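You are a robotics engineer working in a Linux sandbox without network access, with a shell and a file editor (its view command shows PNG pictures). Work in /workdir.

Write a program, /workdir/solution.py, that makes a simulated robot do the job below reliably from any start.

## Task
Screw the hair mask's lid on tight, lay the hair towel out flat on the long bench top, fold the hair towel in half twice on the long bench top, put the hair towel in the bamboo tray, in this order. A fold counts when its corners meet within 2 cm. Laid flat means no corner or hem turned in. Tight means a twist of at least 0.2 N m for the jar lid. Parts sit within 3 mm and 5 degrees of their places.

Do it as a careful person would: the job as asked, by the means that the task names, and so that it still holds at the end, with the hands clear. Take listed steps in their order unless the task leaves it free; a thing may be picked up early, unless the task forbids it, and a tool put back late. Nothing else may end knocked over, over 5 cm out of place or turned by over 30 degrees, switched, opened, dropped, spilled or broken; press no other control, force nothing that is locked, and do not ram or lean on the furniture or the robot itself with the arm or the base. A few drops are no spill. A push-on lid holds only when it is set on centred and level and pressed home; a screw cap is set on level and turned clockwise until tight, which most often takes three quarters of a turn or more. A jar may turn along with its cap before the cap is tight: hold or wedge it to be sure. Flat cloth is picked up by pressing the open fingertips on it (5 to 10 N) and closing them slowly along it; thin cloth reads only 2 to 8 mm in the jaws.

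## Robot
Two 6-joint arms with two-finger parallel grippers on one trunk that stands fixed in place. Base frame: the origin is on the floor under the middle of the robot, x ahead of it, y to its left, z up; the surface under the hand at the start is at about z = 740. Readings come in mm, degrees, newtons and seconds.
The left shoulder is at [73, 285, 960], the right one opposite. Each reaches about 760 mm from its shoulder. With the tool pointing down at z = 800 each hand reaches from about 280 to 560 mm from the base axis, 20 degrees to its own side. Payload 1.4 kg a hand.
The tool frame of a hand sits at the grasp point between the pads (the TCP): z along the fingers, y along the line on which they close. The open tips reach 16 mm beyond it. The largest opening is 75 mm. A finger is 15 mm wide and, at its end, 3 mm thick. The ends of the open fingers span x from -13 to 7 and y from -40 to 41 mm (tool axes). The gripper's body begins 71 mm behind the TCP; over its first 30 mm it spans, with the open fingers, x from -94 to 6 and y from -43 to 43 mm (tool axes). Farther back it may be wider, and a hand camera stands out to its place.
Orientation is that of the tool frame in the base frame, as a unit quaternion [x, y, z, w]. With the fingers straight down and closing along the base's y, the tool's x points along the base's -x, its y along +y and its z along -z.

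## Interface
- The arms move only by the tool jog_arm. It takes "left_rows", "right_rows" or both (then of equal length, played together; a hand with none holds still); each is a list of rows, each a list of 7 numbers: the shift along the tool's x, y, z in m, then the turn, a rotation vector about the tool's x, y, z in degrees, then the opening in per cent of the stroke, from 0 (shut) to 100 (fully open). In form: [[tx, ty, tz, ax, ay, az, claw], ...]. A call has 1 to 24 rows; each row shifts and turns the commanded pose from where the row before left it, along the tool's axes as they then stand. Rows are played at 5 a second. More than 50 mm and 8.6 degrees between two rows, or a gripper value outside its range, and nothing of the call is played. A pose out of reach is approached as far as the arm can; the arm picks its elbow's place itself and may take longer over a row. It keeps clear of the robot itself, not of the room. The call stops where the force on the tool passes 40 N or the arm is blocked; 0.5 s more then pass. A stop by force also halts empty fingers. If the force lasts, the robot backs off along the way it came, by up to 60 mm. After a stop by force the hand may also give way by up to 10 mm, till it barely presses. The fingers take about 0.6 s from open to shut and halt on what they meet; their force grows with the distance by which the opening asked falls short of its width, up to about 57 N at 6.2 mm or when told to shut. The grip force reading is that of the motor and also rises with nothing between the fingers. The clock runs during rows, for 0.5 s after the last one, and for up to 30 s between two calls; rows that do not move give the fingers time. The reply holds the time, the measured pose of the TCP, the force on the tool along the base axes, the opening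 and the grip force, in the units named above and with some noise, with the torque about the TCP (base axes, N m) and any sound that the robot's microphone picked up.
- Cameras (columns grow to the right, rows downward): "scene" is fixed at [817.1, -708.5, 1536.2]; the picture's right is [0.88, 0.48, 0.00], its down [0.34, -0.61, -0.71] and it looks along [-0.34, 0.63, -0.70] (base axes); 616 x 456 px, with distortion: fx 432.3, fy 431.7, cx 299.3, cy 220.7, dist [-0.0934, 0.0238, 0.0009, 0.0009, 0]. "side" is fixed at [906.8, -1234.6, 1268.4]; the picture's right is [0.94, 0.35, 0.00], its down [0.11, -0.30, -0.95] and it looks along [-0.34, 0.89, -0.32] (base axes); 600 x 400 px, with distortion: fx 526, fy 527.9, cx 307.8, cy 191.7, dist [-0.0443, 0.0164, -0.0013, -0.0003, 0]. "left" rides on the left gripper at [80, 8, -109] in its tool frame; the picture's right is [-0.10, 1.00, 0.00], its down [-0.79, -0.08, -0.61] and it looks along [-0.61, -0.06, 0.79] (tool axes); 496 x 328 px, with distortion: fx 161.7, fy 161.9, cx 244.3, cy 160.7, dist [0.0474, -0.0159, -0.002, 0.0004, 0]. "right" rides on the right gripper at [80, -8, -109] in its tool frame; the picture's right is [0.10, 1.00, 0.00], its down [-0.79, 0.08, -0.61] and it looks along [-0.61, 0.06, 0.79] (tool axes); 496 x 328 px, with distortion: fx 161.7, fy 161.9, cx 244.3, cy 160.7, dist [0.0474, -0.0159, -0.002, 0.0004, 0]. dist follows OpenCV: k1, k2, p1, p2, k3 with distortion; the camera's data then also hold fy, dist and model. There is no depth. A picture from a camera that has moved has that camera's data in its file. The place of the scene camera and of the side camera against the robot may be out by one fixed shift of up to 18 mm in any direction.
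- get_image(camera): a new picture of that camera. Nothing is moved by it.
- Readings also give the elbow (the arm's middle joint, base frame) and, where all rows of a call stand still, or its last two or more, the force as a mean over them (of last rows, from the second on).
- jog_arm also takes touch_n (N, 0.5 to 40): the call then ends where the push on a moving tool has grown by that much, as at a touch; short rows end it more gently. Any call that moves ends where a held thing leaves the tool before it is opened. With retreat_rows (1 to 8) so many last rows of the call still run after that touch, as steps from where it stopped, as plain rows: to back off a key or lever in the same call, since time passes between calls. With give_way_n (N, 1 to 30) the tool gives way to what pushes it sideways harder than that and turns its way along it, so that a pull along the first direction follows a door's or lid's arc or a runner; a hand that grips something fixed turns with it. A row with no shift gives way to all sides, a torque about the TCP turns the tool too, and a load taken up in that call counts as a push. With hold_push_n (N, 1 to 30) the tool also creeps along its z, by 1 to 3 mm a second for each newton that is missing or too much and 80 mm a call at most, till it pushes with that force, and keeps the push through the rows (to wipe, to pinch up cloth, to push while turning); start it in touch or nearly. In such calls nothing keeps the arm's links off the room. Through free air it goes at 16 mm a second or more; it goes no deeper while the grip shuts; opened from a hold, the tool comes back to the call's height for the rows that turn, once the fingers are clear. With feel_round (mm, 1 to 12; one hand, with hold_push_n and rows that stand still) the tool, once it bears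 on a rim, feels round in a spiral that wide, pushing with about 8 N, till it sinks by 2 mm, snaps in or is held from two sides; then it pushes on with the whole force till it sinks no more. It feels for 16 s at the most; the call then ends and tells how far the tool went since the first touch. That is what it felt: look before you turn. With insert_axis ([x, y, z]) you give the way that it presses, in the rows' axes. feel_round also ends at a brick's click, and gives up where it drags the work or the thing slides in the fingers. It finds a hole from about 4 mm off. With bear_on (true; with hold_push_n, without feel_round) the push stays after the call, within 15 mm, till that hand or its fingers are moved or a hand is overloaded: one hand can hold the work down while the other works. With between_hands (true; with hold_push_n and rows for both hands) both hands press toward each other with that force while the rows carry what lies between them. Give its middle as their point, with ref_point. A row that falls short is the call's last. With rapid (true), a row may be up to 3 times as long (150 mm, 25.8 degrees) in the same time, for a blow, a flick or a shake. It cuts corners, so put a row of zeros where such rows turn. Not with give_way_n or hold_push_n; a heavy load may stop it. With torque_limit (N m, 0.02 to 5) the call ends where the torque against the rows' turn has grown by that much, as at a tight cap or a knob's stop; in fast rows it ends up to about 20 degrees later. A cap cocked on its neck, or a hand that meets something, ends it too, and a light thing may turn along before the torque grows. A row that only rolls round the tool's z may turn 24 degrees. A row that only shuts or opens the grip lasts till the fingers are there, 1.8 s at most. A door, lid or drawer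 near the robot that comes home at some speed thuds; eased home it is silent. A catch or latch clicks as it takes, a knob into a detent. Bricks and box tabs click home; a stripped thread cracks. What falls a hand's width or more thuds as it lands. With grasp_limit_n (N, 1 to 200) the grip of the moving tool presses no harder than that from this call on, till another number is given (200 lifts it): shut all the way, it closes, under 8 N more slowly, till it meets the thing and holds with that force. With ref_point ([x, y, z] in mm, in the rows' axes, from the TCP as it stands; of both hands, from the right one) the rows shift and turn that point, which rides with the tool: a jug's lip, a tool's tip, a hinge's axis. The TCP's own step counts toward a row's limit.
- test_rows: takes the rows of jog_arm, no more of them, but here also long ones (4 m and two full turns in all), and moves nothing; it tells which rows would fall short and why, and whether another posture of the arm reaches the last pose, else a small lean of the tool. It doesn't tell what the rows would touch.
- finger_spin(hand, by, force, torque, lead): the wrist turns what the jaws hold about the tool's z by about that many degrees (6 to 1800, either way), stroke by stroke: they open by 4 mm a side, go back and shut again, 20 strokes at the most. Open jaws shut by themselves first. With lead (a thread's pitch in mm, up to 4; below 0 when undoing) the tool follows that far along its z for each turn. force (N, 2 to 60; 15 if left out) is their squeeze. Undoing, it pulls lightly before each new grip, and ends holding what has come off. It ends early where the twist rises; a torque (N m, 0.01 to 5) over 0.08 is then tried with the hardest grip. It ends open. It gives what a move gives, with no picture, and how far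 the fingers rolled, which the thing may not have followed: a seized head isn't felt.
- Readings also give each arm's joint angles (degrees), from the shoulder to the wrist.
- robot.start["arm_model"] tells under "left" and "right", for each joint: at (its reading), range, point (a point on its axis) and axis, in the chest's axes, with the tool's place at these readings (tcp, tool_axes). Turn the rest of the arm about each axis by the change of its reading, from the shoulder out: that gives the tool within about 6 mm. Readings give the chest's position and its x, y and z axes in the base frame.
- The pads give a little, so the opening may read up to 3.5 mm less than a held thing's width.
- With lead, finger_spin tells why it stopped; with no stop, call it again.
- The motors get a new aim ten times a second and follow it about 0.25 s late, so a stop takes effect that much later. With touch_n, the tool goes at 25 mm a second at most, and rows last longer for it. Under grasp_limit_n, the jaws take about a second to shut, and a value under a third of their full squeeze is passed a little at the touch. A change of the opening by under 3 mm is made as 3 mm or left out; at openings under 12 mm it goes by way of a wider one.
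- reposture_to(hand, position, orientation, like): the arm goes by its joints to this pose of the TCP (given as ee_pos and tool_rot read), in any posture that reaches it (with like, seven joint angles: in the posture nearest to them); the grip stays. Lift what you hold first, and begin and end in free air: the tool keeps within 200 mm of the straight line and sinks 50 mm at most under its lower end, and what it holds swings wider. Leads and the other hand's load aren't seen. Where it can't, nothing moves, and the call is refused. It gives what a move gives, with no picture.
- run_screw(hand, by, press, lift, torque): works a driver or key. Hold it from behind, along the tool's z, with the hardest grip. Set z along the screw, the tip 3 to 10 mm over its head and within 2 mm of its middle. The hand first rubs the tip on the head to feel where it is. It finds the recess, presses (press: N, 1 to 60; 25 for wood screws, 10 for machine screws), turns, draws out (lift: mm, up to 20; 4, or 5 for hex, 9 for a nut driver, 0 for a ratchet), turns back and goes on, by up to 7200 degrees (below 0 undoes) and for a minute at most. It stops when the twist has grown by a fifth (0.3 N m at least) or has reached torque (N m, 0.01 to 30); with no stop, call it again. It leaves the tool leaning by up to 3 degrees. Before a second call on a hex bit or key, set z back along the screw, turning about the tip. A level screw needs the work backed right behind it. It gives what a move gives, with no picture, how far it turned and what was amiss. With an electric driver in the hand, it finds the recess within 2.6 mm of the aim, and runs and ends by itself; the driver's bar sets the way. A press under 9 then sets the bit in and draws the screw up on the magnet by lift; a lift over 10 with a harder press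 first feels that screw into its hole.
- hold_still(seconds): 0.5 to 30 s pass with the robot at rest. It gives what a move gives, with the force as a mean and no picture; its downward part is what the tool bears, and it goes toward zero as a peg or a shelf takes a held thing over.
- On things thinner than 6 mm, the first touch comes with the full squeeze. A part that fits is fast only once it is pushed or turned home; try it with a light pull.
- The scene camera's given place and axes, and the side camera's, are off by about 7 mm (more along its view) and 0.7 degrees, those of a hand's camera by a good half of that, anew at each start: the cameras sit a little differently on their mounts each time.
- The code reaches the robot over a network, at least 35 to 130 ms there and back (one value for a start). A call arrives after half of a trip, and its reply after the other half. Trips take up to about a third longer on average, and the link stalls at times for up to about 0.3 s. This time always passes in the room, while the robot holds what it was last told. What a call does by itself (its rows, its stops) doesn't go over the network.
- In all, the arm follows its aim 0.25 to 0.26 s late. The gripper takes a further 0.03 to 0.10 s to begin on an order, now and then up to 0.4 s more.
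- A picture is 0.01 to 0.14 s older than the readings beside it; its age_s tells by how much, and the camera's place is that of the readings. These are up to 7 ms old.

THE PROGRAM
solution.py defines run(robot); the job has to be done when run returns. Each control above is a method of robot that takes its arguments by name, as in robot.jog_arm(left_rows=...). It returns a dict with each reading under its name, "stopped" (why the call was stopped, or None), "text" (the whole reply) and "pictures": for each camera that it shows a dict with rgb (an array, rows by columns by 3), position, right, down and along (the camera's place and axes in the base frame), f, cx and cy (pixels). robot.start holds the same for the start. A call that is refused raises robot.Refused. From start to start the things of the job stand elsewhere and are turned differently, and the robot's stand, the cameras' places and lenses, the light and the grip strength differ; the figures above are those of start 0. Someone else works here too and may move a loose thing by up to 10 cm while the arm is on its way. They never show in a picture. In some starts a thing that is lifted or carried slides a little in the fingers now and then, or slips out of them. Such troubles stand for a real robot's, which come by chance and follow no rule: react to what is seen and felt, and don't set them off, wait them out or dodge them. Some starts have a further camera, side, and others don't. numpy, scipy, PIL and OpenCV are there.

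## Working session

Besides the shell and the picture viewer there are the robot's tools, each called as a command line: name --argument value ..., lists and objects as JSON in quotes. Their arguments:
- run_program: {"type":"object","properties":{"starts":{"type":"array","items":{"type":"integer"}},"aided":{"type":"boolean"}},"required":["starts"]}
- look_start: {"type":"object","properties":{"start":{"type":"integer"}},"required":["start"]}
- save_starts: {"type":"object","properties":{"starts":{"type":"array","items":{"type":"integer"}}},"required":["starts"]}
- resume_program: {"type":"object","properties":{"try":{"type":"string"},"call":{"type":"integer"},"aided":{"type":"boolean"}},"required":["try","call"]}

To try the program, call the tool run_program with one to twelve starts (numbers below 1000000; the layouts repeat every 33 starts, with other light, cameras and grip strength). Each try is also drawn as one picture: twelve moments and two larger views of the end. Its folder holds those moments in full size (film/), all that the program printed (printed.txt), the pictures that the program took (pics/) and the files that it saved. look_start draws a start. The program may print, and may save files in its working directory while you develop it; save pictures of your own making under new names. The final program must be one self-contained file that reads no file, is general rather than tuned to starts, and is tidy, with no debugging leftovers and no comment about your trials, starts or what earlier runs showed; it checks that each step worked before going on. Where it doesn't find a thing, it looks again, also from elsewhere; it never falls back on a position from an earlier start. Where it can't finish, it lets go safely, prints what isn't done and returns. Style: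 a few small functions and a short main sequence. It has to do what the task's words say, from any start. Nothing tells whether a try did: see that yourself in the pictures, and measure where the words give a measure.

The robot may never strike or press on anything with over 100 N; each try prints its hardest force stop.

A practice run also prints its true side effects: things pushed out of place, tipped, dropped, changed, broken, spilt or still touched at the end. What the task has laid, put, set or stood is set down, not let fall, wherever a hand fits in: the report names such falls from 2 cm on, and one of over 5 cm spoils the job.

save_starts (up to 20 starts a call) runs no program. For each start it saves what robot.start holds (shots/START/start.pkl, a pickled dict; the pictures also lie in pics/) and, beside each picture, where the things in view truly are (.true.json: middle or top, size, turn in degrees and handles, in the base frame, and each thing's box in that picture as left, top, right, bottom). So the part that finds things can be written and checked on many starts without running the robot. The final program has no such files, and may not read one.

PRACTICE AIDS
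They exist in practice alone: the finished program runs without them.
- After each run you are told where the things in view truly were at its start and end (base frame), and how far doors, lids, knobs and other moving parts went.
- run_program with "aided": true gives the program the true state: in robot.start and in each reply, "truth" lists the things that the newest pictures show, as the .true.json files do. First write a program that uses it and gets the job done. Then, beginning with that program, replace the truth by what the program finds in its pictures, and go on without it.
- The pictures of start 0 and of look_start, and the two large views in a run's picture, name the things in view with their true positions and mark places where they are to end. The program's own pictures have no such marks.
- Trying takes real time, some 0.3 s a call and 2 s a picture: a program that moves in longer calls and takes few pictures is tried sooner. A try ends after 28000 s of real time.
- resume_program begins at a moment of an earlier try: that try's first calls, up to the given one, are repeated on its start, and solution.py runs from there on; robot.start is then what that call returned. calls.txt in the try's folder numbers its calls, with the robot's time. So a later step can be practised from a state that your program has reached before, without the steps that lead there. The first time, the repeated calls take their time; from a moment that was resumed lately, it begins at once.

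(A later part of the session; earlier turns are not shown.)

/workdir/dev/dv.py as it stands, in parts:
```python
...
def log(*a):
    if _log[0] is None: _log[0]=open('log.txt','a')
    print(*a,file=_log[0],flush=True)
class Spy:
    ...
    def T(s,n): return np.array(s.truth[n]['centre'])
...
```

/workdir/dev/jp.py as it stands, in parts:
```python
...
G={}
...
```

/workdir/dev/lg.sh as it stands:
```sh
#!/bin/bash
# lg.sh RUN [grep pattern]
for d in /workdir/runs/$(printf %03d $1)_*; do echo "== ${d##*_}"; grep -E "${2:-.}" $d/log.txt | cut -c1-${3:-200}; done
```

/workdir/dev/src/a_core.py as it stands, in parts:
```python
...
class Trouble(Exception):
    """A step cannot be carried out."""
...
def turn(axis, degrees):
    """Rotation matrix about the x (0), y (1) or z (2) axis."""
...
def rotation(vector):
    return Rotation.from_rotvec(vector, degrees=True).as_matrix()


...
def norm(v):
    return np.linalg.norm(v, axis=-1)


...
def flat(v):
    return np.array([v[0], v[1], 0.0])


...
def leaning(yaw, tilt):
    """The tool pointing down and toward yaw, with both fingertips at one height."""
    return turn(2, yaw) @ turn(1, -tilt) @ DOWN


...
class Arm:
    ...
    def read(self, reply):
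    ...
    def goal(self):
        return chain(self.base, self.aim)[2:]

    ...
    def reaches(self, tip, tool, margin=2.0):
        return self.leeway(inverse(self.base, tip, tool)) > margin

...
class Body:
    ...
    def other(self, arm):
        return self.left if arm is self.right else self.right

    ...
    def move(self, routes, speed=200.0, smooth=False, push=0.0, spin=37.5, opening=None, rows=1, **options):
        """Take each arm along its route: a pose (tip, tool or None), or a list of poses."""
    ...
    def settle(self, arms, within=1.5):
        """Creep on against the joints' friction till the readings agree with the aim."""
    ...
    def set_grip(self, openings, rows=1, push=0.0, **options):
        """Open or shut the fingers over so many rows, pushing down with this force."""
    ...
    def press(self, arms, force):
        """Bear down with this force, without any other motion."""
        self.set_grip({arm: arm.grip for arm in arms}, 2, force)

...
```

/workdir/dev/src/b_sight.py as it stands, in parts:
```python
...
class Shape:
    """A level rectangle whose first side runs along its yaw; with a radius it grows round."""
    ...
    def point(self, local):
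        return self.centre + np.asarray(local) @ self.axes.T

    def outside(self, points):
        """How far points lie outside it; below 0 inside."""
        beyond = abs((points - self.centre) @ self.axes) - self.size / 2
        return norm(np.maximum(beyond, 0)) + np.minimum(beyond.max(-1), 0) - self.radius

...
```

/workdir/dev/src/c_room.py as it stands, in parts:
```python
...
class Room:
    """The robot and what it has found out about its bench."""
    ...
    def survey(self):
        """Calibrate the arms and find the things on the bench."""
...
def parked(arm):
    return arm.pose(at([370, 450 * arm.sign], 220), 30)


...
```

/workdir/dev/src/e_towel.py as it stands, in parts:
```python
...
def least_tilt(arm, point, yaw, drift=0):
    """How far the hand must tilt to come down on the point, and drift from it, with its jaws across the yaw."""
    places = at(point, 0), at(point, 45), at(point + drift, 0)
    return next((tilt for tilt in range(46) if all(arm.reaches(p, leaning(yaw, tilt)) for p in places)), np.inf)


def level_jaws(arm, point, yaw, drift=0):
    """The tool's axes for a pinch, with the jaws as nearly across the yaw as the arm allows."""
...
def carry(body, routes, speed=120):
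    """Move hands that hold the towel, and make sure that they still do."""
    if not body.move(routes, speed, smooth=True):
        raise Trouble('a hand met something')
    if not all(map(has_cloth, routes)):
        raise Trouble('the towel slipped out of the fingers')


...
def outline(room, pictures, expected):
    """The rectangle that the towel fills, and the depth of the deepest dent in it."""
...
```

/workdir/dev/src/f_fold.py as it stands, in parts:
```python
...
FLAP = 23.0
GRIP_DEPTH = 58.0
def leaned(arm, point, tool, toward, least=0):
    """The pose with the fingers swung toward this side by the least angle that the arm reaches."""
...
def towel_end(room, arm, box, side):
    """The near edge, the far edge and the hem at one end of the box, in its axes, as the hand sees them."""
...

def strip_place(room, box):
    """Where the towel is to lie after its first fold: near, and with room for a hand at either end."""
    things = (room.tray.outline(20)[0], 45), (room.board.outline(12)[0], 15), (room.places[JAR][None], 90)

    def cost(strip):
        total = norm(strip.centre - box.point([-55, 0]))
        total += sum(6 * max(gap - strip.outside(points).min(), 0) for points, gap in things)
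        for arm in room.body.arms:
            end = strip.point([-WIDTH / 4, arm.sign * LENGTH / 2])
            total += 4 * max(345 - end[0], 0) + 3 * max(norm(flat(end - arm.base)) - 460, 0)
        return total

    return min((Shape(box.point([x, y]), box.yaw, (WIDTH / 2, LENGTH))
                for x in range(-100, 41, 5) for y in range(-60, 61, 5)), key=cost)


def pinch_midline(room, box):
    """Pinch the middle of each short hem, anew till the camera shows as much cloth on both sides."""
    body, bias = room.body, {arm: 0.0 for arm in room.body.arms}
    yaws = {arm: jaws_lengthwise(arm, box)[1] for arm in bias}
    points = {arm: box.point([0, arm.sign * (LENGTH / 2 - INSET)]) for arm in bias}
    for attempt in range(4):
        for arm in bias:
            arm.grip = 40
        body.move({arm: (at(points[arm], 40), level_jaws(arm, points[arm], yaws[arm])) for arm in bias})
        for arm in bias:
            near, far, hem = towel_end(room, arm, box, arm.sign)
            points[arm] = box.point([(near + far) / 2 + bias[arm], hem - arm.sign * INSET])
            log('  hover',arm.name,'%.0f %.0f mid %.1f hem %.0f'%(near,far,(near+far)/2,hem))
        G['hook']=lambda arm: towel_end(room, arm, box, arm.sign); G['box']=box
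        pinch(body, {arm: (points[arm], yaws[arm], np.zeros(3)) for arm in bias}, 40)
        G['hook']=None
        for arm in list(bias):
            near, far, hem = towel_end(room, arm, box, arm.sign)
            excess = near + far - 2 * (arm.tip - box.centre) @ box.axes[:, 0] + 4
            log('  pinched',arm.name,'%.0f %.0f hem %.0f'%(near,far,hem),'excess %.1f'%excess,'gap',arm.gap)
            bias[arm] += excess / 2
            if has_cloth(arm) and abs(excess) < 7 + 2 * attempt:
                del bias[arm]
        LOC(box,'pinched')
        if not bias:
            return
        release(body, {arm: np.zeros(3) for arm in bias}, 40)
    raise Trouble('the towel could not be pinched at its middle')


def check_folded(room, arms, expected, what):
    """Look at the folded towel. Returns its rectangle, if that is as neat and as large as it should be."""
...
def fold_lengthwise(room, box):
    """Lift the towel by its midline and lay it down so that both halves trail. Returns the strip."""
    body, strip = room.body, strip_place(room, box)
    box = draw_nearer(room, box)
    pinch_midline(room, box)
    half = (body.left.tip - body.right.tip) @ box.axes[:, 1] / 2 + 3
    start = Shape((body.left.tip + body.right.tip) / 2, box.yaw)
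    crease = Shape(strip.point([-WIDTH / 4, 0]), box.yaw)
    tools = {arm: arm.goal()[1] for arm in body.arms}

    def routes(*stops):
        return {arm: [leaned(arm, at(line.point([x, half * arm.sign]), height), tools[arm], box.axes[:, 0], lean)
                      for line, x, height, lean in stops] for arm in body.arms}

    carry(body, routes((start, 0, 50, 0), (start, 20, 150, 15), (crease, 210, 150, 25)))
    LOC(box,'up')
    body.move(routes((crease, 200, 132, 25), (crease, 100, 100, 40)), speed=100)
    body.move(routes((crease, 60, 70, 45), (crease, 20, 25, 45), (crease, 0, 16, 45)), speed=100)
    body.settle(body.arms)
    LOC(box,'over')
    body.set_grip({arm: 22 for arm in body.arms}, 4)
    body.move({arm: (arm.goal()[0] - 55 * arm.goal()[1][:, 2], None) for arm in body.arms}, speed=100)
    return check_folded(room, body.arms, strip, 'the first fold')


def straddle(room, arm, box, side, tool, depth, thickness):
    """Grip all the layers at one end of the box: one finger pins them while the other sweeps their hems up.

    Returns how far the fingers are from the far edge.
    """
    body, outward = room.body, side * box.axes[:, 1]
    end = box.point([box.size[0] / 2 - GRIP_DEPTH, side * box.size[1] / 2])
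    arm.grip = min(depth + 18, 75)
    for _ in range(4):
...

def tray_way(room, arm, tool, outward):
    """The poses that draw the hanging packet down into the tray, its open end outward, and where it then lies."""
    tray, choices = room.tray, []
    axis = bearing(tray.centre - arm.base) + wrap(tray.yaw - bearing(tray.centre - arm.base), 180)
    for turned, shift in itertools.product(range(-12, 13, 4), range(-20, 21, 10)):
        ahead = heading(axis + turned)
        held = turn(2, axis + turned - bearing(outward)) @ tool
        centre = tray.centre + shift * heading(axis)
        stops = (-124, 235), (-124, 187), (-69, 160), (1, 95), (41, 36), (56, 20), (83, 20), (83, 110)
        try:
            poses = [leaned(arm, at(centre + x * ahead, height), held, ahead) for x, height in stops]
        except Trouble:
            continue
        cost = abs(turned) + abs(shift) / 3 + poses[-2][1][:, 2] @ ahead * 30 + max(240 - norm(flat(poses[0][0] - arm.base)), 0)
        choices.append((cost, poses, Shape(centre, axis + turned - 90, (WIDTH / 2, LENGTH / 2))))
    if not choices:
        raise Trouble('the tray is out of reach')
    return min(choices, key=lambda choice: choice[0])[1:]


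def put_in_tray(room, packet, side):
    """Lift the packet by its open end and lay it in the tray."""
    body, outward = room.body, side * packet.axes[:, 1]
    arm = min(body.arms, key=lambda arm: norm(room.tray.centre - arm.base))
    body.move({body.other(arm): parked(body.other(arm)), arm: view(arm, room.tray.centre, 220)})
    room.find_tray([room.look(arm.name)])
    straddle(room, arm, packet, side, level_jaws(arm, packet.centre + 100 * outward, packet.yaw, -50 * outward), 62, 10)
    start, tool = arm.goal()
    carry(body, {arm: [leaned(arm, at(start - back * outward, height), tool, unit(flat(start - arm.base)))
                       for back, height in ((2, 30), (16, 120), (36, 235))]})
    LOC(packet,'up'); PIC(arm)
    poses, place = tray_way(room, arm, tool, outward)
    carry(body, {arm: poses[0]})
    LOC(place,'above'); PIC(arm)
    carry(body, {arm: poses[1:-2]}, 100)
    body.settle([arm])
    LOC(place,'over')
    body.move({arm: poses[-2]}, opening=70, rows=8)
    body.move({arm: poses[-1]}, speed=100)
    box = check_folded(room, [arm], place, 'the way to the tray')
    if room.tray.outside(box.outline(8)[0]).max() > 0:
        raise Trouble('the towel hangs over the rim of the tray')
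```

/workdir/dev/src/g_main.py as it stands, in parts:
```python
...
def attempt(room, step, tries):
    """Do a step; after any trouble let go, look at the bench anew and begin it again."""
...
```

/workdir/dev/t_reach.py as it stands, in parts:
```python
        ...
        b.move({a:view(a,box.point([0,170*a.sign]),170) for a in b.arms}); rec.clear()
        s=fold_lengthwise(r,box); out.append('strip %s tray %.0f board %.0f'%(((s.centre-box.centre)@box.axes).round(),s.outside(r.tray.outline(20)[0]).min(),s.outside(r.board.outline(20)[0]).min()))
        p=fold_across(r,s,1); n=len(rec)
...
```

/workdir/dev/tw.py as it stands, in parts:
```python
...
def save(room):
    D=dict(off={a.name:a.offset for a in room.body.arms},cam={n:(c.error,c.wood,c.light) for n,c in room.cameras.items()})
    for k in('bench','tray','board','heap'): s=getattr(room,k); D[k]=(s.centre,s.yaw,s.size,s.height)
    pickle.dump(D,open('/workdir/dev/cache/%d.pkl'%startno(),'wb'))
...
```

```bash
cd /workdir; python - <<'E'
p='dev/src/f_fold.py'; s=open(p).read()
a=s.index('def strip_place'); b=s.index('def pinch_midline')
s=s[:a]+'''def strip_place(room, box):
    """Where the towel is to lie after its first fold: near, and with room for a hand at either end."""
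    things = (room.tray.outline(20)[0], 45), (room.board.outline(12)[0], 15), (room.places[JAR][None], 90)

    def cost(strip):
        total = norm(strip.centre - box.point([-55, 0])) + 2 * abs(strip.yaw - box.yaw)
        total += sum(6 * max(gap - strip.outside(points).min(), 0) for points, gap in things)
        for arm in room.body.arms:
            end = strip.point([-WIDTH / 4, arm.sign * LENGTH / 2])
            total += 4 * max(345 - end[0], 0) + 3 * max(norm(flat(end - arm.base)) - 440, 0)
        return total

    return min((Shape(box.point([x, y]), box.yaw + turned, (WIDTH / 2, LENGTH))
                for x in range(-105, 41, 10) for y in range(-60, 61, 10) for turned in range(-15, 16, 5)), key=cost)


'''+s[b:]
s=s.replace('''    crease = Shape(strip.point([-WIDTH / 4, 0]), box.yaw)
    tools = {arm: arm.goal()[1] for arm in body.arms}

    def routes(*stops):
        return {arm: [leaned(arm, at(line.point([x, half * arm.sign]), height), tools[arm], box.axes[:, 0], lean)
                      for line, x, height, lean in stops] for arm in body.arms}
''','''    crease = Shape(strip.point([-WIDTH / 4, 0]), strip.yaw)
    tools = {arm: turn(2, -box.yaw) @ arm.goal()[1] for arm in body.arms}

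    def routes(*stops):
        return {arm: [leaned(arm, at(line.point([x, half * arm.sign]), height), turn(2, line.yaw) @ tools[arm],
                             line.axes[:, 0], lean) for line, x, height, lean in stops] for arm in body.arms}
''')
a=s.index('def straddle'); b=s.index('def tray_way')
s=s[:a]+'''def sweep(arm, pin, outward, yaw, least, thickness):
    """Poses for jaws that close with one finger on the pin, atop the layers, and the other on the bench beyond."""
    for tilt in range(least, 46):
        poses = []
        for gap, height in (arm.grip, 45), (arm.grip, 24), (arm.grip, 0), (50, 0), (32, 0), (18, 0):
            lean = min(np.degrees(np.arcsin((thickness + 1.5) / gap)), 30)
            tool = rotation(lean * np.cross(UP, outward)) @ leaning(yaw, tilt)
            span = tool[:, 1] * np.sign(tool[:, 1] @ outward)
            poses.append((at(pin, thickness + height + 8 * np.sin(np.radians(tilt))) + gap / 2 * span, tool))
        if all(arm.reaches(*pose) for pose in poses):
            return poses, tilt
    raise Trouble('the %s hand cannot reach the towel' % arm.name)


def straddle(room, arm, box, side, least, depth, thickness):
    """Grip all the layers at one end of the box: one finger pins them while the other sweeps their hems up.

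    Returns the hand's tilt, which is the least one or more, and its distance from the far edge.
    """
    body, outward = room.body, side * box.axes[:, 1]
    end = box.point([box.size[0] / 2 - GRIP_DEPTH, side * box.size[1] / 2])
    arm.grip = min(depth + 18, 75)
    for _ in range(4):
        tilt = sweep(arm, end - depth * outward, outward, box.yaw, least, thickness)[1]
        body.move({arm: arm.pose(at(end - 10 * outward - 35 * box.axes[:, 0], 75), tilt, yaw=box.yaw)})
        near, far, hem = towel_end(room, arm, box, side)
        last, end = end, box.point([far - GRIP_DEPTH, hem])
        log('  end',arm.name,'%.0f %.0f hem %.0f'%(near,far,hem))
        if norm(end - last) < 25:
            break
    poses, tilt = sweep(arm, end - depth * outward, outward, box.yaw, least, thickness)
    body.move({arm: poses[:2]}, speed=120)
    body.settle([arm], 2.0)
    body.move({arm: poses[2]}, speed=25, push=6)
    LOC(box,'down')
    for pose, opening in zip(poses[3:], (50, 32, 0)):
        body.move({arm: pose}, push=6, opening=opening, rows=5)
    body.press([arm], 5)
    LOC(box,'straddled'); PIC(arm)
    return tilt, far - (arm.tip - box.centre) @ box.axes[:, 0]


def fold_across(room, strip, side):
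    """Carry one end of the strip over onto the end on this side. Returns the packet."""
    body, along = room.body, side * strip.axes[:, 1]
    start, way = strip.centre - 190 * along, 400 * along
    arm = min(body.arms, key=lambda arm: least_tilt(arm, start, strip.yaw, way))
    body.move({body.other(arm): parked(body.other(arm))})
    tilt, inside = straddle(room, arm, strip, -side, min(least_tilt(arm, start, strip.yaw, way), 45), 42, 5)
    start = arm.goal()[0]

    def route(*stops):
        return {arm: [arm.pose(at(start + share * way, height), tilt, yaw=strip.yaw) for share, height in stops]}

    carry(body, route((0.02, 30), (0.12, 90), (0.45, 150), (0.58, 135)))
    near, far, hem = towel_end(room, arm, strip, side)
    log('  dest %.0f %.0f hem %.0f'%(near,far,hem),'inside %.0f'%inside,'tilt %.0f'%tilt); LOC(strip,'up')
    way = strip.point([far - inside, hem - side * FLAP]) - start
    carry(body, route((0.82, 100), (0.96, 45), (1, 22)))
    body.settle([arm])
    LOC(strip,'over')
    body.set_grip({arm: 50}, 6)
    body.move(route((1, 80)), speed=100)
    LOC(strip,'risen')
    expected = Shape(strip.point([far - WIDTH / 4, hem - side * LENGTH / 4]), strip.yaw, (WIDTH / 2, LENGTH / 2))
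    return check_folded(room, [arm], expected, 'the second fold')


'''+s[b:]
s=s.replace("straddle(room, arm, packet, side, level_jaws(arm, packet.centre + 100 * outward, packet.yaw, -50 * outward), 62, 10)","log('  dest','','tilt %d'%straddle(room, arm, packet, side, 0, 62, 10)[0])")
open(p,'w').write(s)
E
sed -i "s/out.append('strip %s tray/out.append('yaw %d'%(s.yaw-box.yaw)); out.append('strip %s tray/" dev/t_reach.py
export OMP_NUM_THREADS=1 OPENBLAS_NUM_THREADS=1; time python dev/t_reach.py 10
```

```text
0 yaw -10 strip [-55.  -0.] tray 76 board 33 tilt 13 tilt 0 turned 0 shift 0 r0 253 x0 313 lean -12 roll -80 leeway 1.2 t 117
1 yaw -10 strip [-55.  -0.] tray 72 board 22 tilt 9 tilt 0 turned 0 shift 0 r0 254 x0 312 lean -12 roll -69 leeway 2.3 t 116
2 draw 30 yaw 0 strip [-65. -20.] tray 48 board 14 tilt 27 tilt 0 turned 0 shift 0 r0 303 x0 363 lean -2 roll -73 leeway 2.4 t 132
3 yaw -10 strip [-45.   0.] tray 61 board 13 tilt 6 tilt 0 turned 0 shift 0 r0 270 x0 305 lean -10 roll -62 leeway 2.2 t 116
4 yaw -15 strip [-35.   0.] tray 77 board 47 tilt 0 tilt 0 turned 0 shift 0 r0 304 x0 341 lean -4 roll -61 leeway 1.8 t 116
5 yaw -5 strip [-55.  -0.] tray 61 board 28 tilt 16 tilt 0 turned 0 shift 0 r0 258 x0 317 lean -12 roll -67 leeway -0.7 t 131
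6 yaw -15 strip [-35. -20.] tray 99 board 26 tilt 3 tilt 0 turned 0 shift 0 r0 258 x0 313 lean -12 roll -69 leeway 1.9 t 117
7 yaw -10 strip [-35.  10.] tray 49 board 16 tilt 10 tilt 0 turned 0 shift 0 r0 315 x0 368 lean -0 roll -72 leeway 0.7 t 117
8 yaw -10 strip [-45.  -0.] tray 70 board 35 tilt 4 tilt 0 turned 0 shift 20 r0 244 x0 300 lean -14 roll -68 leeway 2.2 t 116
9 yaw -5 strip [-35.  -0.] tray 48 board 15 tilt 12 tilt 0 turned 0 shift 0 r0 297 x0 334 lean -4 roll -61 leeway 2.4 t 116
10 yaw 5 strip [-5. -0.] tray 74 board 11 tilt 0 tilt 0 TROUBLE the tray is out of reach in ['put_in_tray', 't2']
11 yaw -10 strip [-55.   0.] tray 99 board 16 tilt 6 tilt 0 turned 0 shift 0 r0 284 x0 341 lean -10 roll -99 leeway -0.4 t 134
12 yaw -5 strip [-55.  -0.] tray 88 board 27 tilt 6 tilt 0 turned 0 shift 0 r0 270 x0 329 lean -14 roll -102 leeway 1.8 t 119
13 yaw 0 strip [-55.  -0.] tray 85 board 32 tilt 7 tilt 0 turned 0 shift 0 r0 292 x0 352 lean -8 roll -100 leeway -0.8 t 134
14 yaw -5 strip [-55.  -0.] tray 85 board 38 tilt 16 tilt 0 turned 0 shift 0 r0 286 x0 341 lean -8 roll -93 leeway 0.7 t 132
15 yaw -5 strip [-45.   0.] tray 44 board 55 tilt 8 tilt 0 turned 0 shift 0 r0 291 x0 346 lean -8 roll -56 leeway 1.5 t 117
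16 yaw -10 strip [-45. -10.] tray 86 board 30 tilt 2 tilt 0 turned 0 shift 0 r0 267 x0 325 lean -10 roll -69 leeway 1.8 t 119
17 yaw -10 strip [-35.   0.] tray 57 board 54 tilt 0 tilt 0 turned 0 shift 20 r0 199 x0 241 lean -22 roll -68 leeway 2.1 t 117
18 yaw -10 strip [-15.  -0.] tray 48 board 45 tilt 0 tilt 0 turned 0 shift 0 r0 274 x0 296 lean -10 roll -67 leeway 1.9 t 117
19 yaw -10 strip [-55.   0.] tray 90 board 34 tilt 7 tilt 0 turned 0 shift 0 r0 290 x0 349 lean -6 roll -88 leeway 2.5 t 118
20 draw 5 yaw 0 strip [-55.  -0.] tray 80 board 31 tilt 10 tilt 0 turned 0 shift 0 r0 332 x0 391 lean 2 roll -94 leeway 2.8 t 148
21 yaw -10 strip [-55.   0.] tray 89 board 28 tilt 12 tilt 0 turned 0 shift 0 r0 241 x0 295 lean -16 roll -96 leeway 1.8 t 119
22 yaw -15 strip [-35.  10.] tray 65 board 16 tilt 0 tilt 0 turned 0 shift 10 r0 244 x0 274 lean -16 roll -61 leeway 2.4 t 116
23 yaw -5 strip [-45.   0.] tray 74 board 54 tilt 14 tilt 0 turned 0 shift 0 r0 255 x0 314 lean -12 roll -80 leeway 2.1 t 118
24 yaw -15 strip [-55.   0.] tray 90 board 19 tilt 0 tilt 0 turned 0 shift 0 r0 284 x0 341 lean -8 roll -75 leeway 0.5 t 116
25 yaw -15 strip [-55.  -0.] tray 84 board 39 tilt 0 tilt 0 turned 0 shift 10 r0 236 x0 290 lean -16 roll -71 leeway 2.5 t 116
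26 yaw -10 strip [-55.   0.] tray 97 board 16 tilt 12 tilt 0 turned 4 shift 0 r0 309 x0 360 lean -8 roll -110 leeway -1.0 t 119
27 yaw -10 strip [-45. -10.] tray 79 board 28 tilt 0 tilt 0 turned 0 shift 10 r0 242 x0 284 lean -16 roll -65 leeway 1.9 t 116
28 yaw -5 strip [-55.   0.] tray 73 board 32 tilt 9 tilt 0 turned 0 shift 0 r0 237 x0 294 lean -18 roll -98 leeway 2.1 t 118
29 yaw -15 strip [-45.   0.] tray 57 board 23 tilt 1 tilt 0 turned 0 shift 0 r0 290 x0 338 lean -8 roll -57 leeway 1.6 t 115
30 yaw -15 strip [-35. -10.] tray 88 board 47 tilt 6 tilt 0 turned 0 shift 0 r0 305 x0 348 lean -4 roll -56 leeway 2.5 t 116
31 yaw -10 strip [-55.   0.] tray 94 board 29 tilt 14 tilt 0 turned 0 shift 0 r0 294 x0 345 lean -10 roll -104 leeway 1.6 t 119
32 yaw -10 strip [-55.  -0.] tray 86 board 42 tilt 6 tilt 0 turned 0 shift 0 r0 283 x0 343 lean -10 roll -94 leeway 0.1 t 117
real	0m24.889s
user	0m24.646s
sys	0m0.054s
```

```bash
cd /workdir; cat > dev/job_towel.py <<'E'
import sys; sys.path.insert(0,'/workdir/dev')
from jp import *
def run(robot):
    S=Spy(robot); G['S']=S
    try:
        room=Room(S); G['b']=room.body; room.survey()
        from tw import save; save(room)
        room.places[JAR]=np.array([250,-560,740.]); room.places.pop(LID)
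        log('survey',S.n,'tray err',(room.tray.centre-S.T('bamboo tray'))[:2] if 'bamboo tray' in S.truth else None)
        attempt(room,tidy_towel,2)
    except Exception:
        import traceback; log('ERROR',*[l.strip()[-90:] for l in traceback.format_exc().split('\n') if 'File' in l or ': ' in l][-4:])
    log('END t %.0f real %.0f'%(S.t,time.time()-S.t0))
E
cp dev/job_towel.py solution.py
```

```text
(no output)
```

run_program --starts '[5,9,13,15,16,23,24,28,32]' --aided true

```text
start 5: the program ran to its end; ended at 309 s after 188 calls; force stops 0; side effects: hair towel is still touched; picture: runs/045_start5/film.png
truly, at the start (base frame, mm): hair mask jar middle [374.0, -342.0, 776.0], turned 74.0 degrees; jar lid middle [276.0, -288.0, 747.0], turned 75.0 degrees; hair towel middle [652.0, -396.0, 761.0], its own corners [[601.0, -285.0, 744.0], [724.0, -320.0, 743.0], [717.0, -341.0, 750.0], [602.0, -509.0, 743.0]], 28% lying open; long bench top top [635.0, 135.0, 740.0], turned -90.0 degrees; towel basket top [438.0, 315.0, 745.0], turned -77.0 degrees; jar board middle [371.0, -297.0, 744.0], turned -91.0 degrees; bamboo tray middle [438.0, 315.0, 755.0], turned -77.0 degrees
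truly, at the end (base frame, mm): hair mask jar middle [311.0, -381.0, 773.0], turned 83.0 degrees; jar lid middle [276.0, -288.0, 747.0], turned 75.0 degrees; hair towel middle [515.0, 259.0, 783.0], its own corners [[565.0, 261.0, 748.0], [531.0, 301.0, 762.0], [503.0, 312.0, 752.0], [521.0, 366.0, 748.0]], 20% lying open; long bench top top [635.0, 135.0, 740.0], turned -90.0 degrees; towel basket top [438.0, 315.0, 745.0], turned -77.0 degrees; bamboo tray middle [438.0, 315.0, 755.0], turned -77.0 degrees; jar board middle [370.0, -298.0, 744.0], turned -91.0 degrees

start 9: the program ran to its end; ended at 509 s after 353 calls; force stops 0; side effects: none; picture: runs/045_start9/film.png
truly, at the start (base frame, mm): hair mask jar middle [354.0, -219.0, 768.0], turned 123.0 degrees; jar lid middle [288.0, -556.0, 747.0], turned 78.0 degrees; hair towel middle [643.0, -456.0, 760.0], its own corners [[649.0, -340.0, 743.0], [745.0, -419.0, 743.0], [739.0, -438.0, 759.0], [559.0, -532.0, 743.0]], 29% lying open; long bench top top [635.0, 35.0, 740.0], turned -90.0 degrees; towel basket top [458.0, 187.0, 745.0], turned -89.0 degrees; bamboo tray middle [458.0, 187.0, 755.0], turned -89.0 degrees; jar board middle [373.0, -387.0, 744.0], turned -123.0 degrees
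truly, at the end (base frame, mm): hair mask jar middle [354.0, -219.0, 768.0], turned 123.0 degrees; jar lid middle [288.0, -556.0, 747.0], turned 78.0 degrees; hair towel middle [479.0, -183.0, 747.0], its own corners [[473.0, 43.0, 748.0], [470.0, 37.0, 743.0], [583.0, -384.0, 744.0], [587.0, -375.0, 748.0]], 51% lying open; long bench top top [635.0, 35.0, 740.0], turned -90.0 degrees; towel basket top [436.0, 224.0, 745.0], turned -86.0 degrees; bamboo tray middle [436.0, 224.0, 755.0], turned -86.0 degrees; jar board middle [373.0, -387.0, 744.0], turned -123.0 degrees

start 13: the program ran to its end; ended at 362 s after 236 calls; force stops 0; side effects: none; picture: runs/045_start13/film.png
truly, at the start (base frame, mm): hair mask jar middle [363.0, -487.0, 768.0], turned 156.0 degrees; jar lid middle [368.0, -353.0, 753.0], turned -7.0 degrees; hair towel middle [632.0, -355.0, 760.0], its own corners [[559.0, -262.0, 743.0], [686.0, -261.0, 743.0], [757.0, -326.0, 752.0], [597.0, -461.0, 750.0]], 28% lying open; long bench top top [635.0, 135.0, 740.0], turned -90.0 degrees; towel basket top [472.0, 290.0, 745.0], turned -104.0 degrees; jar board middle [343.0, -277.0, 744.0], turned -111.0 degrees; bamboo tray middle [472.0, 290.0, 755.0], turned -104.0 degrees
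truly, at the end (base frame, mm): hair mask jar middle [363.0, -487.0, 768.0], turned 156.0 degrees; jar lid middle [368.0, -353.0, 753.0], turned -7.0 degrees; hair towel middle [513.0, 299.0, 757.0], its own corners [[582.0, 216.0, 748.0], [573.0, 212.0, 752.0], [603.0, 208.0, 748.0], [601.0, 219.0, 761.0]], 27% lying open; long bench top top [635.0, 135.0, 740.0], turned -90.0 degrees; towel basket top [474.0, 290.0, 745.0], turned -104.0 degrees; bamboo tray middle [474.0, 290.0, 755.0], turned -104.0 degrees; jar board middle [343.0, -277.0, 744.0], turned -111.0 degrees

start 15: the program ran to its end; ended at 572 s after 393 calls; force stops 0; side effects: none; picture: runs/045_start15/film.png
truly, at the start (base frame, mm): hair mask jar middle [346.0, -397.0, 773.0], turned 82.0 degrees; jar lid middle [396.0, -480.0, 747.0], turned -69.0 degrees; hair towel middle [619.0, -406.0, 760.0], its own corners [[561.0, -298.0, 743.0], [685.0, -320.0, 743.0], [686.0, -334.0, 762.0], [594.0, -508.0, 743.0]], 28% lying open; long bench top top [635.0, 135.0, 740.0], turned -90.0 degrees; towel basket top [464.0, 283.0, 745.0], turned -72.0 degrees; bamboo tray middle [464.0, 283.0, 755.0], turned -72.0 degrees; jar board middle [326.0, -295.0, 744.0], turned -94.0 degrees
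truly, at the end (base frame, mm): hair mask jar middle [306.0, -413.0, 768.0], turned 90.0 degrees; jar lid middle [396.0, -480.0, 747.0], turned -69.0 degrees; hair towel middle [463.0, 295.0, 757.0], its own corners [[579.0, 264.0, 753.0], [578.0, 270.0, 748.0], [575.0, 270.0, 766.0], [589.0, 271.0, 752.0]], 27% lying open; long bench top top [635.0, 135.0, 740.0], turned -90.0 degrees; towel basket top [464.0, 283.0, 745.0], turned -72.0 degrees; bamboo tray middle [464.0, 283.0, 755.0], turned -72.0 degrees; jar board middle [326.0, -295.0, 744.0], turned -94.0 degrees

start 16: the program ran to its end; ended at 859 s after 577 calls; force stops 0; side effects: none; picture: runs/045_start16/film.png
truly, at the start (base frame, mm): hair mask jar middle [324.0, -215.0, 776.0], turned -84.0 degrees; jar lid middle [287.0, -338.0, 747.0], turned 126.0 degrees; hair towel middle [622.0, -379.0, 759.0], its own corners [[589.0, -262.0, 743.0], [706.0, -302.0, 743.0], [692.0, -330.0, 752.0], [570.0, -474.0, 744.0]], 31% lying open; long bench top top [635.0, 135.0, 740.0], turned -90.0 degrees; towel basket top [448.0, 279.0, 745.0], turned -83.0 degrees; jar board middle [344.0, -296.0, 744.0], turned -58.0 degrees; bamboo tray middle [448.0, 279.0, 755.0], turned -83.0 degrees
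truly, at the end (base frame, mm): hair mask jar middle [318.0, -209.0, 776.0], turned -94.0 degrees; jar lid middle [269.0, -342.0, 747.0], turned 139.0 degrees; hair towel middle [435.0, 285.0, 757.0], its own corners [[548.0, 247.0, 774.0], [558.0, 232.0, 748.0], [532.0, 229.0, 752.0], [533.0, 238.0, 748.0]], 27% lying open; long bench top top [635.0, 135.0, 740.0], turned -90.0 degrees; towel basket top [448.0, 279.0, 745.0], turned -83.0 degrees; bamboo tray middle [448.0, 279.0, 755.0], turned -83.0 degrees; jar board middle [323.0, -292.0, 744.0], turned -68.0 degrees

start 23: the program ran to its end; ended at 680 s after 444 calls; force stops 0; side effects: none; picture: runs/045_start23/film.png
truly, at the start (base frame, mm): hair mask jar middle [370.0, -214.0, 776.0], turned -139.0 degrees; jar lid middle [303.0, -420.0, 747.0], turned -118.0 degrees; hair towel middle [609.0, -372.0, 757.0], its own corners [[524.0, -279.0, 743.0], [646.0, -266.0, 743.0], [710.0, -308.0, 752.0], [629.0, -555.0, 743.0]], 36% lying open; long bench top top [635.0, 135.0, 740.0], turned -90.0 degrees; towel basket top [438.0, 327.0, 745.0], turned -85.0 degrees; jar board middle [325.0, -271.0, 744.0], turned -97.0 degrees; bamboo tray middle [438.0, 327.0, 755.0], turned -85.0 degrees
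truly, at the end (base frame, mm): hair mask jar middle [383.0, -213.0, 774.0], turned -140.0 degrees; jar lid middle [303.0, -420.0, 747.0], turned -118.0 degrees; hair towel middle [429.0, 41.0, 752.0], its own corners [[465.0, 144.0, 747.0], [458.0, 141.0, 743.0], [475.0, 158.0, 755.0], [473.0, 171.0, 743.0]], 29% lying open; long bench top top [635.0, 135.0, 740.0], turned -90.0 degrees; towel basket top [427.0, 346.0, 745.0], turned -81.0 degrees; jar board middle [324.0, -271.0, 744.0], turned -97.0 degrees; bamboo tray middle [427.0, 346.0, 755.0], turned -81.0 degrees

start 24: the program ran to its end; ended at 390 s after 257 calls; force stops 0; side effects: none; picture: runs/045_start24/film.png
truly, at the start (base frame, mm): hair mask jar middle [236.0, -236.0, 768.0], turned -26.0 degrees; jar lid middle [268.0, -406.0, 747.0], turned -178.0 degrees; hair towel middle [639.0, -396.0, 759.0], its own corners [[585.0, -290.0, 743.0], [708.0, -310.0, 743.0], [716.0, -327.0, 770.0], [608.0, -523.0, 743.0]], 30% lying open; long bench top top [635.0, 85.0, 740.0], turned -90.0 degrees; towel basket top [465.0, 260.0, 745.0], turned -90.0 degrees; jar board middle [351.0, -355.0, 744.0], turned -85.0 degrees; bamboo tray middle [465.0, 260.0, 755.0], turned -90.0 degrees
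truly, at the end (base frame, mm): hair mask jar middle [236.0, -236.0, 768.0], turned -26.0 degrees; jar lid middle [268.0, -406.0, 747.0], turned -178.0 degrees; hair towel middle [451.0, 280.0, 757.0], its own corners [[540.0, 226.0, 748.0], [544.0, 223.0, 752.0], [563.0, 223.0, 751.0], [553.0, 231.0, 774.0]], 26% lying open; long bench top top [635.0, 85.0, 740.0], turned -90.0 degrees; towel basket top [462.0, 267.0, 745.0], turned -90.0 degrees; bamboo tray middle [462.0, 267.0, 755.0], turned -90.0 degrees; jar board middle [351.0, -355.0, 744.0], turned -85.0 degrees

start 28: the program ran to its end; ended at 481 s after 326 calls; force stops 0; side effects: none; picture: runs/045_start28/film.png
truly, at the start (base frame, mm): hair mask jar middle [365.0, -345.0, 772.0], turned 159.0 degrees; jar lid middle [207.0, -204.0, 747.0], turned 166.0 degrees; hair towel middle [544.0, -362.0, 760.0], its own corners [[472.0, -268.0, 743.0], [599.0, -265.0, 743.0], [665.0, -326.0, 753.0], [523.0, -480.0, 743.0]], 29% lying open; long bench top top [585.0, 135.0, 740.0], turned -90.0 degrees; towel basket top [416.0, 309.0, 745.0], turned -101.0 degrees; jar board middle [315.0, -256.0, 744.0], turned -101.0 degrees; bamboo tray middle [416.0, 309.0, 755.0], turned -101.0 degrees
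truly, at the end (base frame, mm): hair mask jar middle [298.0, -373.0, 768.0], turned 157.0 degrees; jar lid middle [207.0, -204.0, 747.0], turned 166.0 degrees; hair towel middle [442.0, -122.0, 747.0], its own corners [[457.0, 103.0, 745.0], [464.0, 102.0, 751.0], [538.0, -325.0, 752.0], [534.0, -325.0, 743.0]], 51% lying open; long bench top top [585.0, 135.0, 740.0], turned -90.0 degrees; towel basket top [416.0, 309.0, 745.0], turned -101.0 degrees; jar board middle [314.0, -255.0, 744.0], turned -101.0 degrees; bamboo tray middle [416.0, 309.0, 755.0], turned -101.0 degrees

start 32: the program ran to its end; ended at 673 s after 459 calls; force stops 0; side effects: none; picture: runs/045_start32/film.png
truly, at the start (base frame, mm): hair mask jar middle [348.0, -213.0, 776.0], turned 61.0 degrees; jar lid middle [375.0, -345.0, 751.0], turned -103.0 degrees; hair towel middle [618.0, -377.0, 760.0], its own corners [[545.0, -286.0, 743.0], [668.0, -274.0, 743.0], [743.0, -348.0, 752.0], [510.0, -420.0, 768.0]], 29% lying open; long bench top top [635.0, 135.0, 740.0], turned -90.0 degrees; towel basket top [465.0, 299.0, 745.0], turned -99.0 degrees; jar board middle [312.0, -260.0, 744.0], turned -89.0 degrees; bamboo tray middle [465.0, 299.0, 755.0], turned -99.0 degrees
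truly, at the end (base frame, mm): hair mask jar middle [365.0, -210.0, 773.0], turned 58.0 degrees; jar lid middle [361.0, -365.0, 751.0], turned -124.0 degrees; hair towel middle [491.0, -134.0, 744.0], its own corners [[302.0, 38.0, 744.0], [560.0, 108.0, 743.0], [660.0, -316.0, 747.0], [435.0, -340.0, 743.0]], 96% lying open; long bench top top [635.0, 135.0, 740.0], turned -90.0 degrees; towel basket top [465.0, 299.0, 745.0], turned -99.0 degrees; jar board middle [312.0, -260.0, 744.0], turned -89.0 degrees; bamboo tray middle [465.0, 299.0, 755.0], turned -99.0 degrees
```

```bash
cd /workdir; dev/lg.sh 45 'survey|TROUBLE|FLAT|FOLD|TRAY|END|ERROR|STOP|SHORT|^sheet|^hem [0-9]|^tray|CHECK|PAIRS' 150
```

```text
== start13
survey 24 tray err [-1.7 10.2]
sheet False [ 509.6 -131.1] 15.3 [235.6 468.4] dent 140 blunt 32
hem 0.94 -28
sheet False [ 545.3 -113.2] 17.9 [276.3 415.8] dent 50 blunt 12
hem 0.88 0
sheet True [ 553.1 -133.3] 14.8 [280.3 432.2] dent 14 blunt 7
FLAT 128
   STOP 153 stopped in row 7 (left hand): the held thing left the tool; the commanded pose i
CHECK the first fold [150.1 446.7] dent 27 at [-7.6  4.2] -0.8
    PAIRS 01 7 23 9 | 03 437 12 434 | all 438 open 0.51
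FOLD1 184
CHECK the second fold [146.  240.3] dent 13 at [ 3.8 17.7] -0.3
    PAIRS 01 7 23 20 | 03 21 12 30 | all 30 open 0.27
FOLD2 209
tray (array([515.3, 285.2]), -14) was [470.3 300.2] -14
CHECK the way to the tray [143.2 229.3] dent 18 at [-15.9   6.6] -1.6
    PAIRS 01 11 23 17 | 03 23 12 31 | all 31 open 0.27
TRAY 236
END t 362 real 1324
== start15
survey 24 tray err [-3.6  3.2]
   STOP 35 stopped in row 5 (right hand): the held thing left the tool; the commanded pose 
sheet False [ 456.5 -115.2] 16.2 [235.1 498.1] dent 128 blunt 36
hem 0.96 -28
sheet False [484.7 -94.4] 18.2 [288.5 443.1] dent 51 blunt 15
hem 1.00 0
sheet False [ 488.1 -114.3] 13.6 [294. 434.] dent 42 blunt 9
hem 1.00 -8
sheet True [ 490.2 -102. ] 20.4 [287.2 439.8] dent 19 blunt 7
FLAT 151
   STOP 161 stopped in row 7 (left hand): the held thing left the tool; the commanded pose i
CHECK the first fold [151.  470.4] dent 42 at [-0.6 11.6] 0.6
    PAIRS 01 9 23 12 | 03 435 12 433 | all 437 open 0.51
TROUBLE 191 the corners do not meet after the first fold
tray (array([455.4, 281.2]), 18) was [460.4 286.2] 18
   STOP 245 stopped in row 7 (left hand): the held thing left the tool; the commanded pose i
   STOP 246 stopped in row 1 (left hand): the held thing left the tool; the commanded pose i
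sheet False [ 406.1 -151.2] 12.7 [173.3 450.3] dent 61 blunt inf
hem 0.85 -16
sheet True [495.7 -94.3] 21.0 [286.3 437.5] dent 17 blunt 7
FLAT 287
   STOP 298 stopped in row 5 (right hand): the held thing left the tool; the commanded pose 
CHECK the first fold [149.6 462.7] dent 30 at [-5.3  8.8] 0.9
    PAIRS 01 10 23 7 | 03 436 12 434 | all 436 open 0.52
FOLD1 326
CHECK the second fold [148.4 241.2] dent 13 at [ 0.3 17.4] 0.6
    PAIRS 01 11 23 20 | 03 23 12 19 | all 24 open 0.27
FOLD2 350
tray (array([465.4, 286.2]), 16) was [455.4 281.2] 18
CHECK the way to the tray [141.  237.4] dent 40 at [-9.5  0.5] 2.6
    PAIRS 01 8 23 20 | 03 12 12 18 | all 20 open 0.27
TROUBLE 380 the corners do not meet after the way to the tray
tray (array([460.4, 286.2]), 18) was [465.4 286.2] 16
ERROR File "/workdir/dev/src/g_main.py", line 25, in tidy_towel File "/workdir/dev/src/f_fold.py", line 243, in put_in_tray File "/workdir/dev/src/f_f
END t 571 real 2116
== start16
survey 24 tray err [-12.7   3.8]
   STOP 34 stopped in row 5 (right hand): the held thing left the tool; the commanded pose 
sheet False [ 417.8 -165.3] 7.1 [216.8 414.3] dent 103 blunt inf
hem 0.90 -28
sheet False [534.  -97.3] 29.8 [219.9 433.6] dent 125 blunt 13
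hem 0.79 32
sheet False [ 434.8 -166.5] 5.7 [272.6 424.3] dent 117 blunt inf
hem 0.91 -36
sheet False [ 555.3 -112.4] 37.9 [268.  432.9] dent 115 blunt 18
hem 0.99 28
sheet False [ 450.2 -165.1] 9.5 [274.5 435.7] dent 111 blunt 41
hem 0.98 -20
sheet True [ 493.5 -115.2] 25.2 [280.3 445.4] dent 18 blunt 7
FLAT 237
   SHORT 253 right row 1: the arm can't take that pose from this posture
CHECK the first fold [146.2 457.7] dent 40 at [-4.9  0.3] 1.8
    PAIRS 01 19 23 9 | 03 431 12 432 | all 435 open 0.52
TROUBLE 310 the corners do not meet after the first fold
tray (array([435.3, 282.8]), 6) was [435.3 282.8] 6
   STOP 355 stopped in row 6 (right hand): the held thing left the tool; the commanded pose 
sheet False [ 461.4 -119.6] 26.1 [221.8 474.9] dent 120 blunt 23
hem 0.81 36
sheet False [ 491.2 -138.3] 26.3 [287.1 432.3] dent 50 blunt 33
hem 0.89 -4
sheet False [ 487.4 -120.5] 28.5 [277.7 435. ] dent 32 blunt 32
hem 0.97 4
sheet True [ 494.8 -128.6] 27.2 [283.1 439.3] dent 15 blunt 7
FLAT 465
CHECK the first fold [146.1 454.7] dent 28 at [-13.1   6.7] 1.0
    PAIRS 01 12 23 9 | 03 435 12 433 | all 436 open 0.52
FOLD1 510
CHECK the second fold [148.3 246. ] dent 14 at [ 1.6 18.9] 1.2
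    PAIRS 01 29 23 10 | 03 29 12 29 | all 29 open 0.27
FOLD2 535
tray (array([450.3, 282.8]), 6) was [435.3 282.8] 6
CHECK the way to the tray [146.1 226.5] dent 33 at [-3.2 -6.2] -0.3
    PAIRS 01 32 23 10 | 03 31 12 26 | all 33 open 0.27
TROUBLE 564 the corners do not meet after the way to the tray
tray (array([435.3, 282.8]), 6) was [450.3 282.8] 6
ERROR File "/workdir/dev/src/g_main.py", line 25, in tidy_towel File "/workdir/dev/src/f_fold.py", line 243, in put_in_tray File "/workdir/dev/src/f_f
END t 858 real 3037
== start23
survey 24 tray err [0.8 7. ]
sheet False [434.5 -66.4] 9.9 [174.4 447.9] dent 81 blunt 27
hem 0.98 -20
sheet False [480.1 -32.2] 14.3 [271.  435.1] dent 31 blunt 20
hem 0.95 0
sheet False [499.  -58.3] 11.0 [296.6 426.9] dent 32 blunt 7
hem 0.99 4
sheet False [485.1 -53.6] 16.4 [277.5 437.4] dent 26 blunt 7
hem 0.97 4
sheet False [498.6 -52.6] 13.0 [282.9 427.1] dent 22 blunt 7
hem 1.00 0
sheet False [493.2 -55. ] 16.0 [276.3 438.5] dent 19 blunt 7
hem 0.98 0
TROUBLE 206 the towel does not come to lie flat
tray (array([438.8, 334. ]), 4) was [438.8 334. ] 6
sheet False [445.1 -73.3] 12.2 [182.  420.2] dent 48 blunt 18
hem 0.87 -20
sheet False [536.7 -48.8] 8.7 [236.4 495.1] dent 125 blunt 43
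hem 0.84 -40
sheet False [478.  -59.3] 19.8 [272.6 432.4] dent 26 blunt 10
hem 0.99 4
sheet True [496.1 -62.5] 15.8 [272.3 436.5] dent 18 blunt 8
FLAT 370
CHECK the first fold [145.7 452.2] dent 21 at [-12.5   9.4] 0.1
    PAIRS 01 9 23 8 | 03 435 12 436 | all 438 open 0.51
FOLD1 409
CHECK the second fold [159.3 248.4] dent 31 at [-0.4 18.4] -1.1
    PAIRS 01 9 23 18 | 03 28 12 27 | all 34 open 0.29
TROUBLE 431 the corners do not meet after the second fold
tray (array([418.8, 354. ]), 8) was [438.8 334. ] 4
ERROR File "/workdir/dev/src/g_main.py", line 23, in tidy_towel File "/workdir/dev/src/f_fold.py", line 201, in fold_across File "/workdir/dev/src/f_f
END t 679 real 2282
== start24
survey 24 tray err [-6.6 -1.9]
sheet False [ 429.5 -182.9] 18.8 [156.9 505. ] dent 103 blunt inf
hem 0.98 -4
sheet False [ 535.9 -128.1] 21.3 [237.5 491.6] dent 145 blunt 24
hem 0.67 -24
sheet False [ 479.1 -141.1] 23.4 [311.4 428.9] dent 193 blunt 19
hem 0.96 36
sheet False [ 482.6 -143. ] 23.2 [311.5 424.9] dent 193 blunt 25
hem 0.81 0
sheet True [ 501.5 -152.9] 24.7 [277.5 433.2] dent 12 blunt 7
FLAT 174
CHECK the first fold [147.7 450.8] dent 24 at [-8.  7.] -1.6
    PAIRS 01 6 23 10 | 03 436 12 436 | all 439 open 0.51
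FOLD1 211
CHECK the second fold [143.9 241.7] dent 22 at [0.3 1.5] 3.4
    PAIRS 01 6 23 33 | 03 29 12 26 | all 33 open 0.26
FOLD2 233
tray (array([468.4, 268.1]), -2) was [458.4 258.1] -2
CHECK the way to the tray [142.1 210.1] dent 28 at [-13.9  -7.7] 3.8
    PAIRS 01 6 23 26 | 03 29 12 19 | all 29 open 0.26
TRAY 257
END t 390 real 1429
== start28
survey 24 tray err [3.8 5.3]
sheet False [ 466.8 -112.1] 11.9 [198.5 501.8] dent 112 blunt 32
hem 0.94 -24
sheet True [ 506.5 -110.1] 14.0 [277.5 440.9] dent 10 blunt 7
FLAT 103
CHECK the first fold [143.8 468.9] dent 26 at [1.2 7.7] 0.7
    PAIRS 01 7 23 13 | 03 434 12 435 | all 436 open 0.52
TROUBLE 142 the corners do not meet after the first fold
tray (array([419.8, 314.3]), -14) was [419.8 314.3] -12
   STOP 200 stopped in row 7 (left hand): the held thing left the tool; the commanded pose i
sheet False [ 436.2 -127.9] 15.0 [171.3 451.4] dent 91 blunt 35
hem 0.90 16
sheet False [514.5 -89.2] 10.5 [275.2 439.7] dent 40 blunt 9
hem 0.99 -8
sheet True [ 503.9 -107.7] 14.7 [276.3 439.6] dent 10 blunt 7
FLAT 270
CHECK the first fold [146.3 466.2] dent 27 at [-9.  12.2] -0.0
    PAIRS 01 9 23 10 | 03 435 12 433 | all 436 open 0.51
TROUBLE 313 the corners do not meet after the first fold
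tray (array([424.8, 314.3]), -12) was [419.8 314.3] -14
ERROR File "/workdir/dev/src/g_main.py", line 21, in tidy_towel File "/workdir/dev/src/f_fold.py", line 133, in fold_lengthwise File "/workdir/dev/src
END t 481 real 1769
== start32
survey 24 tray err [8.3 5.9]
sheet False [ 438.  -140.1] 16.4 [177.4 476.3] dent 106 blunt 39
hem 0.95 -20
sheet False [ 490.6 -120. ] 21.9 [287.2 440.7] dent 63 blunt 44
hem 0.90 0
sheet False [ 493.6 -126.1] 20.6 [252.4 445.6] dent 20 blunt 13
hem 1.00 -4
sheet False [ 509.9 -112.4] 21.1 [241.2 435.7] dent 24 blunt 20
hem 0.97 0
sheet False [ 500.7 -121.7] 19.4 [279.4 441.9] dent 38 blunt 15
hem 1.00 0
sheet False [495.2 -95.6] 18.4 [275.8 438.9] dent 62 blunt 40
hem 0.89 0
TROUBLE 230 the towel does not come to lie flat
tray (array([473.3, 304.9]), -10) was [473.3 304.9] -10
sheet False [ 467.1 -133.4] 19.3 [224.4 475.7] dent 148 blunt 31
hem 0.91 -24
sheet False [ 536.6 -124.5] 25.5 [314.4 451.2] dent 48 blunt 12
hem 0.93 4
sheet False [ 498.2 -108.6] 18.4 [287.1 433.9] dent 25 blunt 7
hem 0.99 -4
sheet False [ 512.9 -122.7] 23.5 [279.5 438.7] dent 19 blunt 13
hem 0.98 4
sheet False [ 492.6 -126. ] 16.1 [284.2 436. ] dent 29 blunt 8
hem 1.00 -8
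sheet False [ 502.2 -114.6] 23.6 [280.8 440.3] dent 35 blunt 30
hem 0.98 0
TROUBLE 446 the towel does not come to lie flat
tray (array([473.3, 304.9]), -10) was [473.3 304.9] -10
ERROR File "/workdir/dev/src/g_main.py", line 33, in attempt File "/workdir/dev/src/g_main.py", line 18, in tidy_towel File "/workdir/dev/src/e_towel.
END t 672 real 2352
== start5
survey 24 tray err [-2.7  2.3]
sheet False [478.2 -75.3] 17.0 [234.8 462.5] dent 150 blunt 34
hem 0.98 -24
sheet True [512.9 -77.8] 22.0 [278.2 432.9] dent 15 blunt 6
FLAT 97
CHECK the first fold [158.2 456.7] dent 27 at [ 3.2 16.4] 3.4
    PAIRS 01 10 23 36 | 03 437 12 433 | all 444 open 0.54
FOLD1 136
CHECK the second fold [154.8 254.2] dent 24 at [ 2.2 19. ] 1.4
    PAIRS 01 11 23 37 | 03 33 12 26 | all 37 open 0.29
TROUBLE 161 the corners do not meet after the second fold
tray (array([425.3, 307.3]), 14) was [435.3 317.3] 12
   STOP 181 stopped in row 4 (left hand): the held thing left the tool; the commanded pose i
ERROR File "/workdir/dev/src/e_towel.py", line 218, in hold_diagonal File "/workdir/dev/src/e_towel.py", line 178, in lay_tail File "/workdir/dev/src/
END t 309 real 1138
== start9
survey 24 tray err [-1.2  5.9]
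   STOP 36 stopped in row 4 (right hand): the held thing left the tool; the commanded pose 
sheet False [ 461.9 -203.9] 25.1 [199.7 454.4] dent 71 blunt 23
hem 0.97 -16
sheet False [ 572.7 -179.7] 16.2 [244.  485.4] dent 112 blunt 32
hem 0.91 -36
sheet False [ 508.9 -191.8] 23.2 [270.5 426. ] dent 72 blunt 14
hem 0.96 12
TROUBLE 163 the right hand cannot reach the towel
tray (array([436.8, 227.9]), 4) was [456.8 192.9] 0
sheet False [ 476.1 -168. ] -4.0 [256.6 452.9] dent 120 blunt 20
hem 0.95 -28
sheet True [ 552.9 -167. ] 15.9 [281.9 439.3] dent 17 blunt 9
FLAT 269
CHECK the first fold [150.  454.6] dent 34 at [-0.2 -3.3] 0.7
    PAIRS 01 8 23 11 | 03 433 12 436 | all 441 open 0.51
TROUBLE 340 the corners do not meet after the first fold
tray (array([436.8, 227.9]), 4) was [436.8 227.9] 4
ERROR File "/workdir/dev/src/g_main.py", line 21, in tidy_towel File "/workdir/dev/src/f_fold.py", line 133, in fold_lengthwise File "/workdir/dev/src
END t 509 real 1728
```

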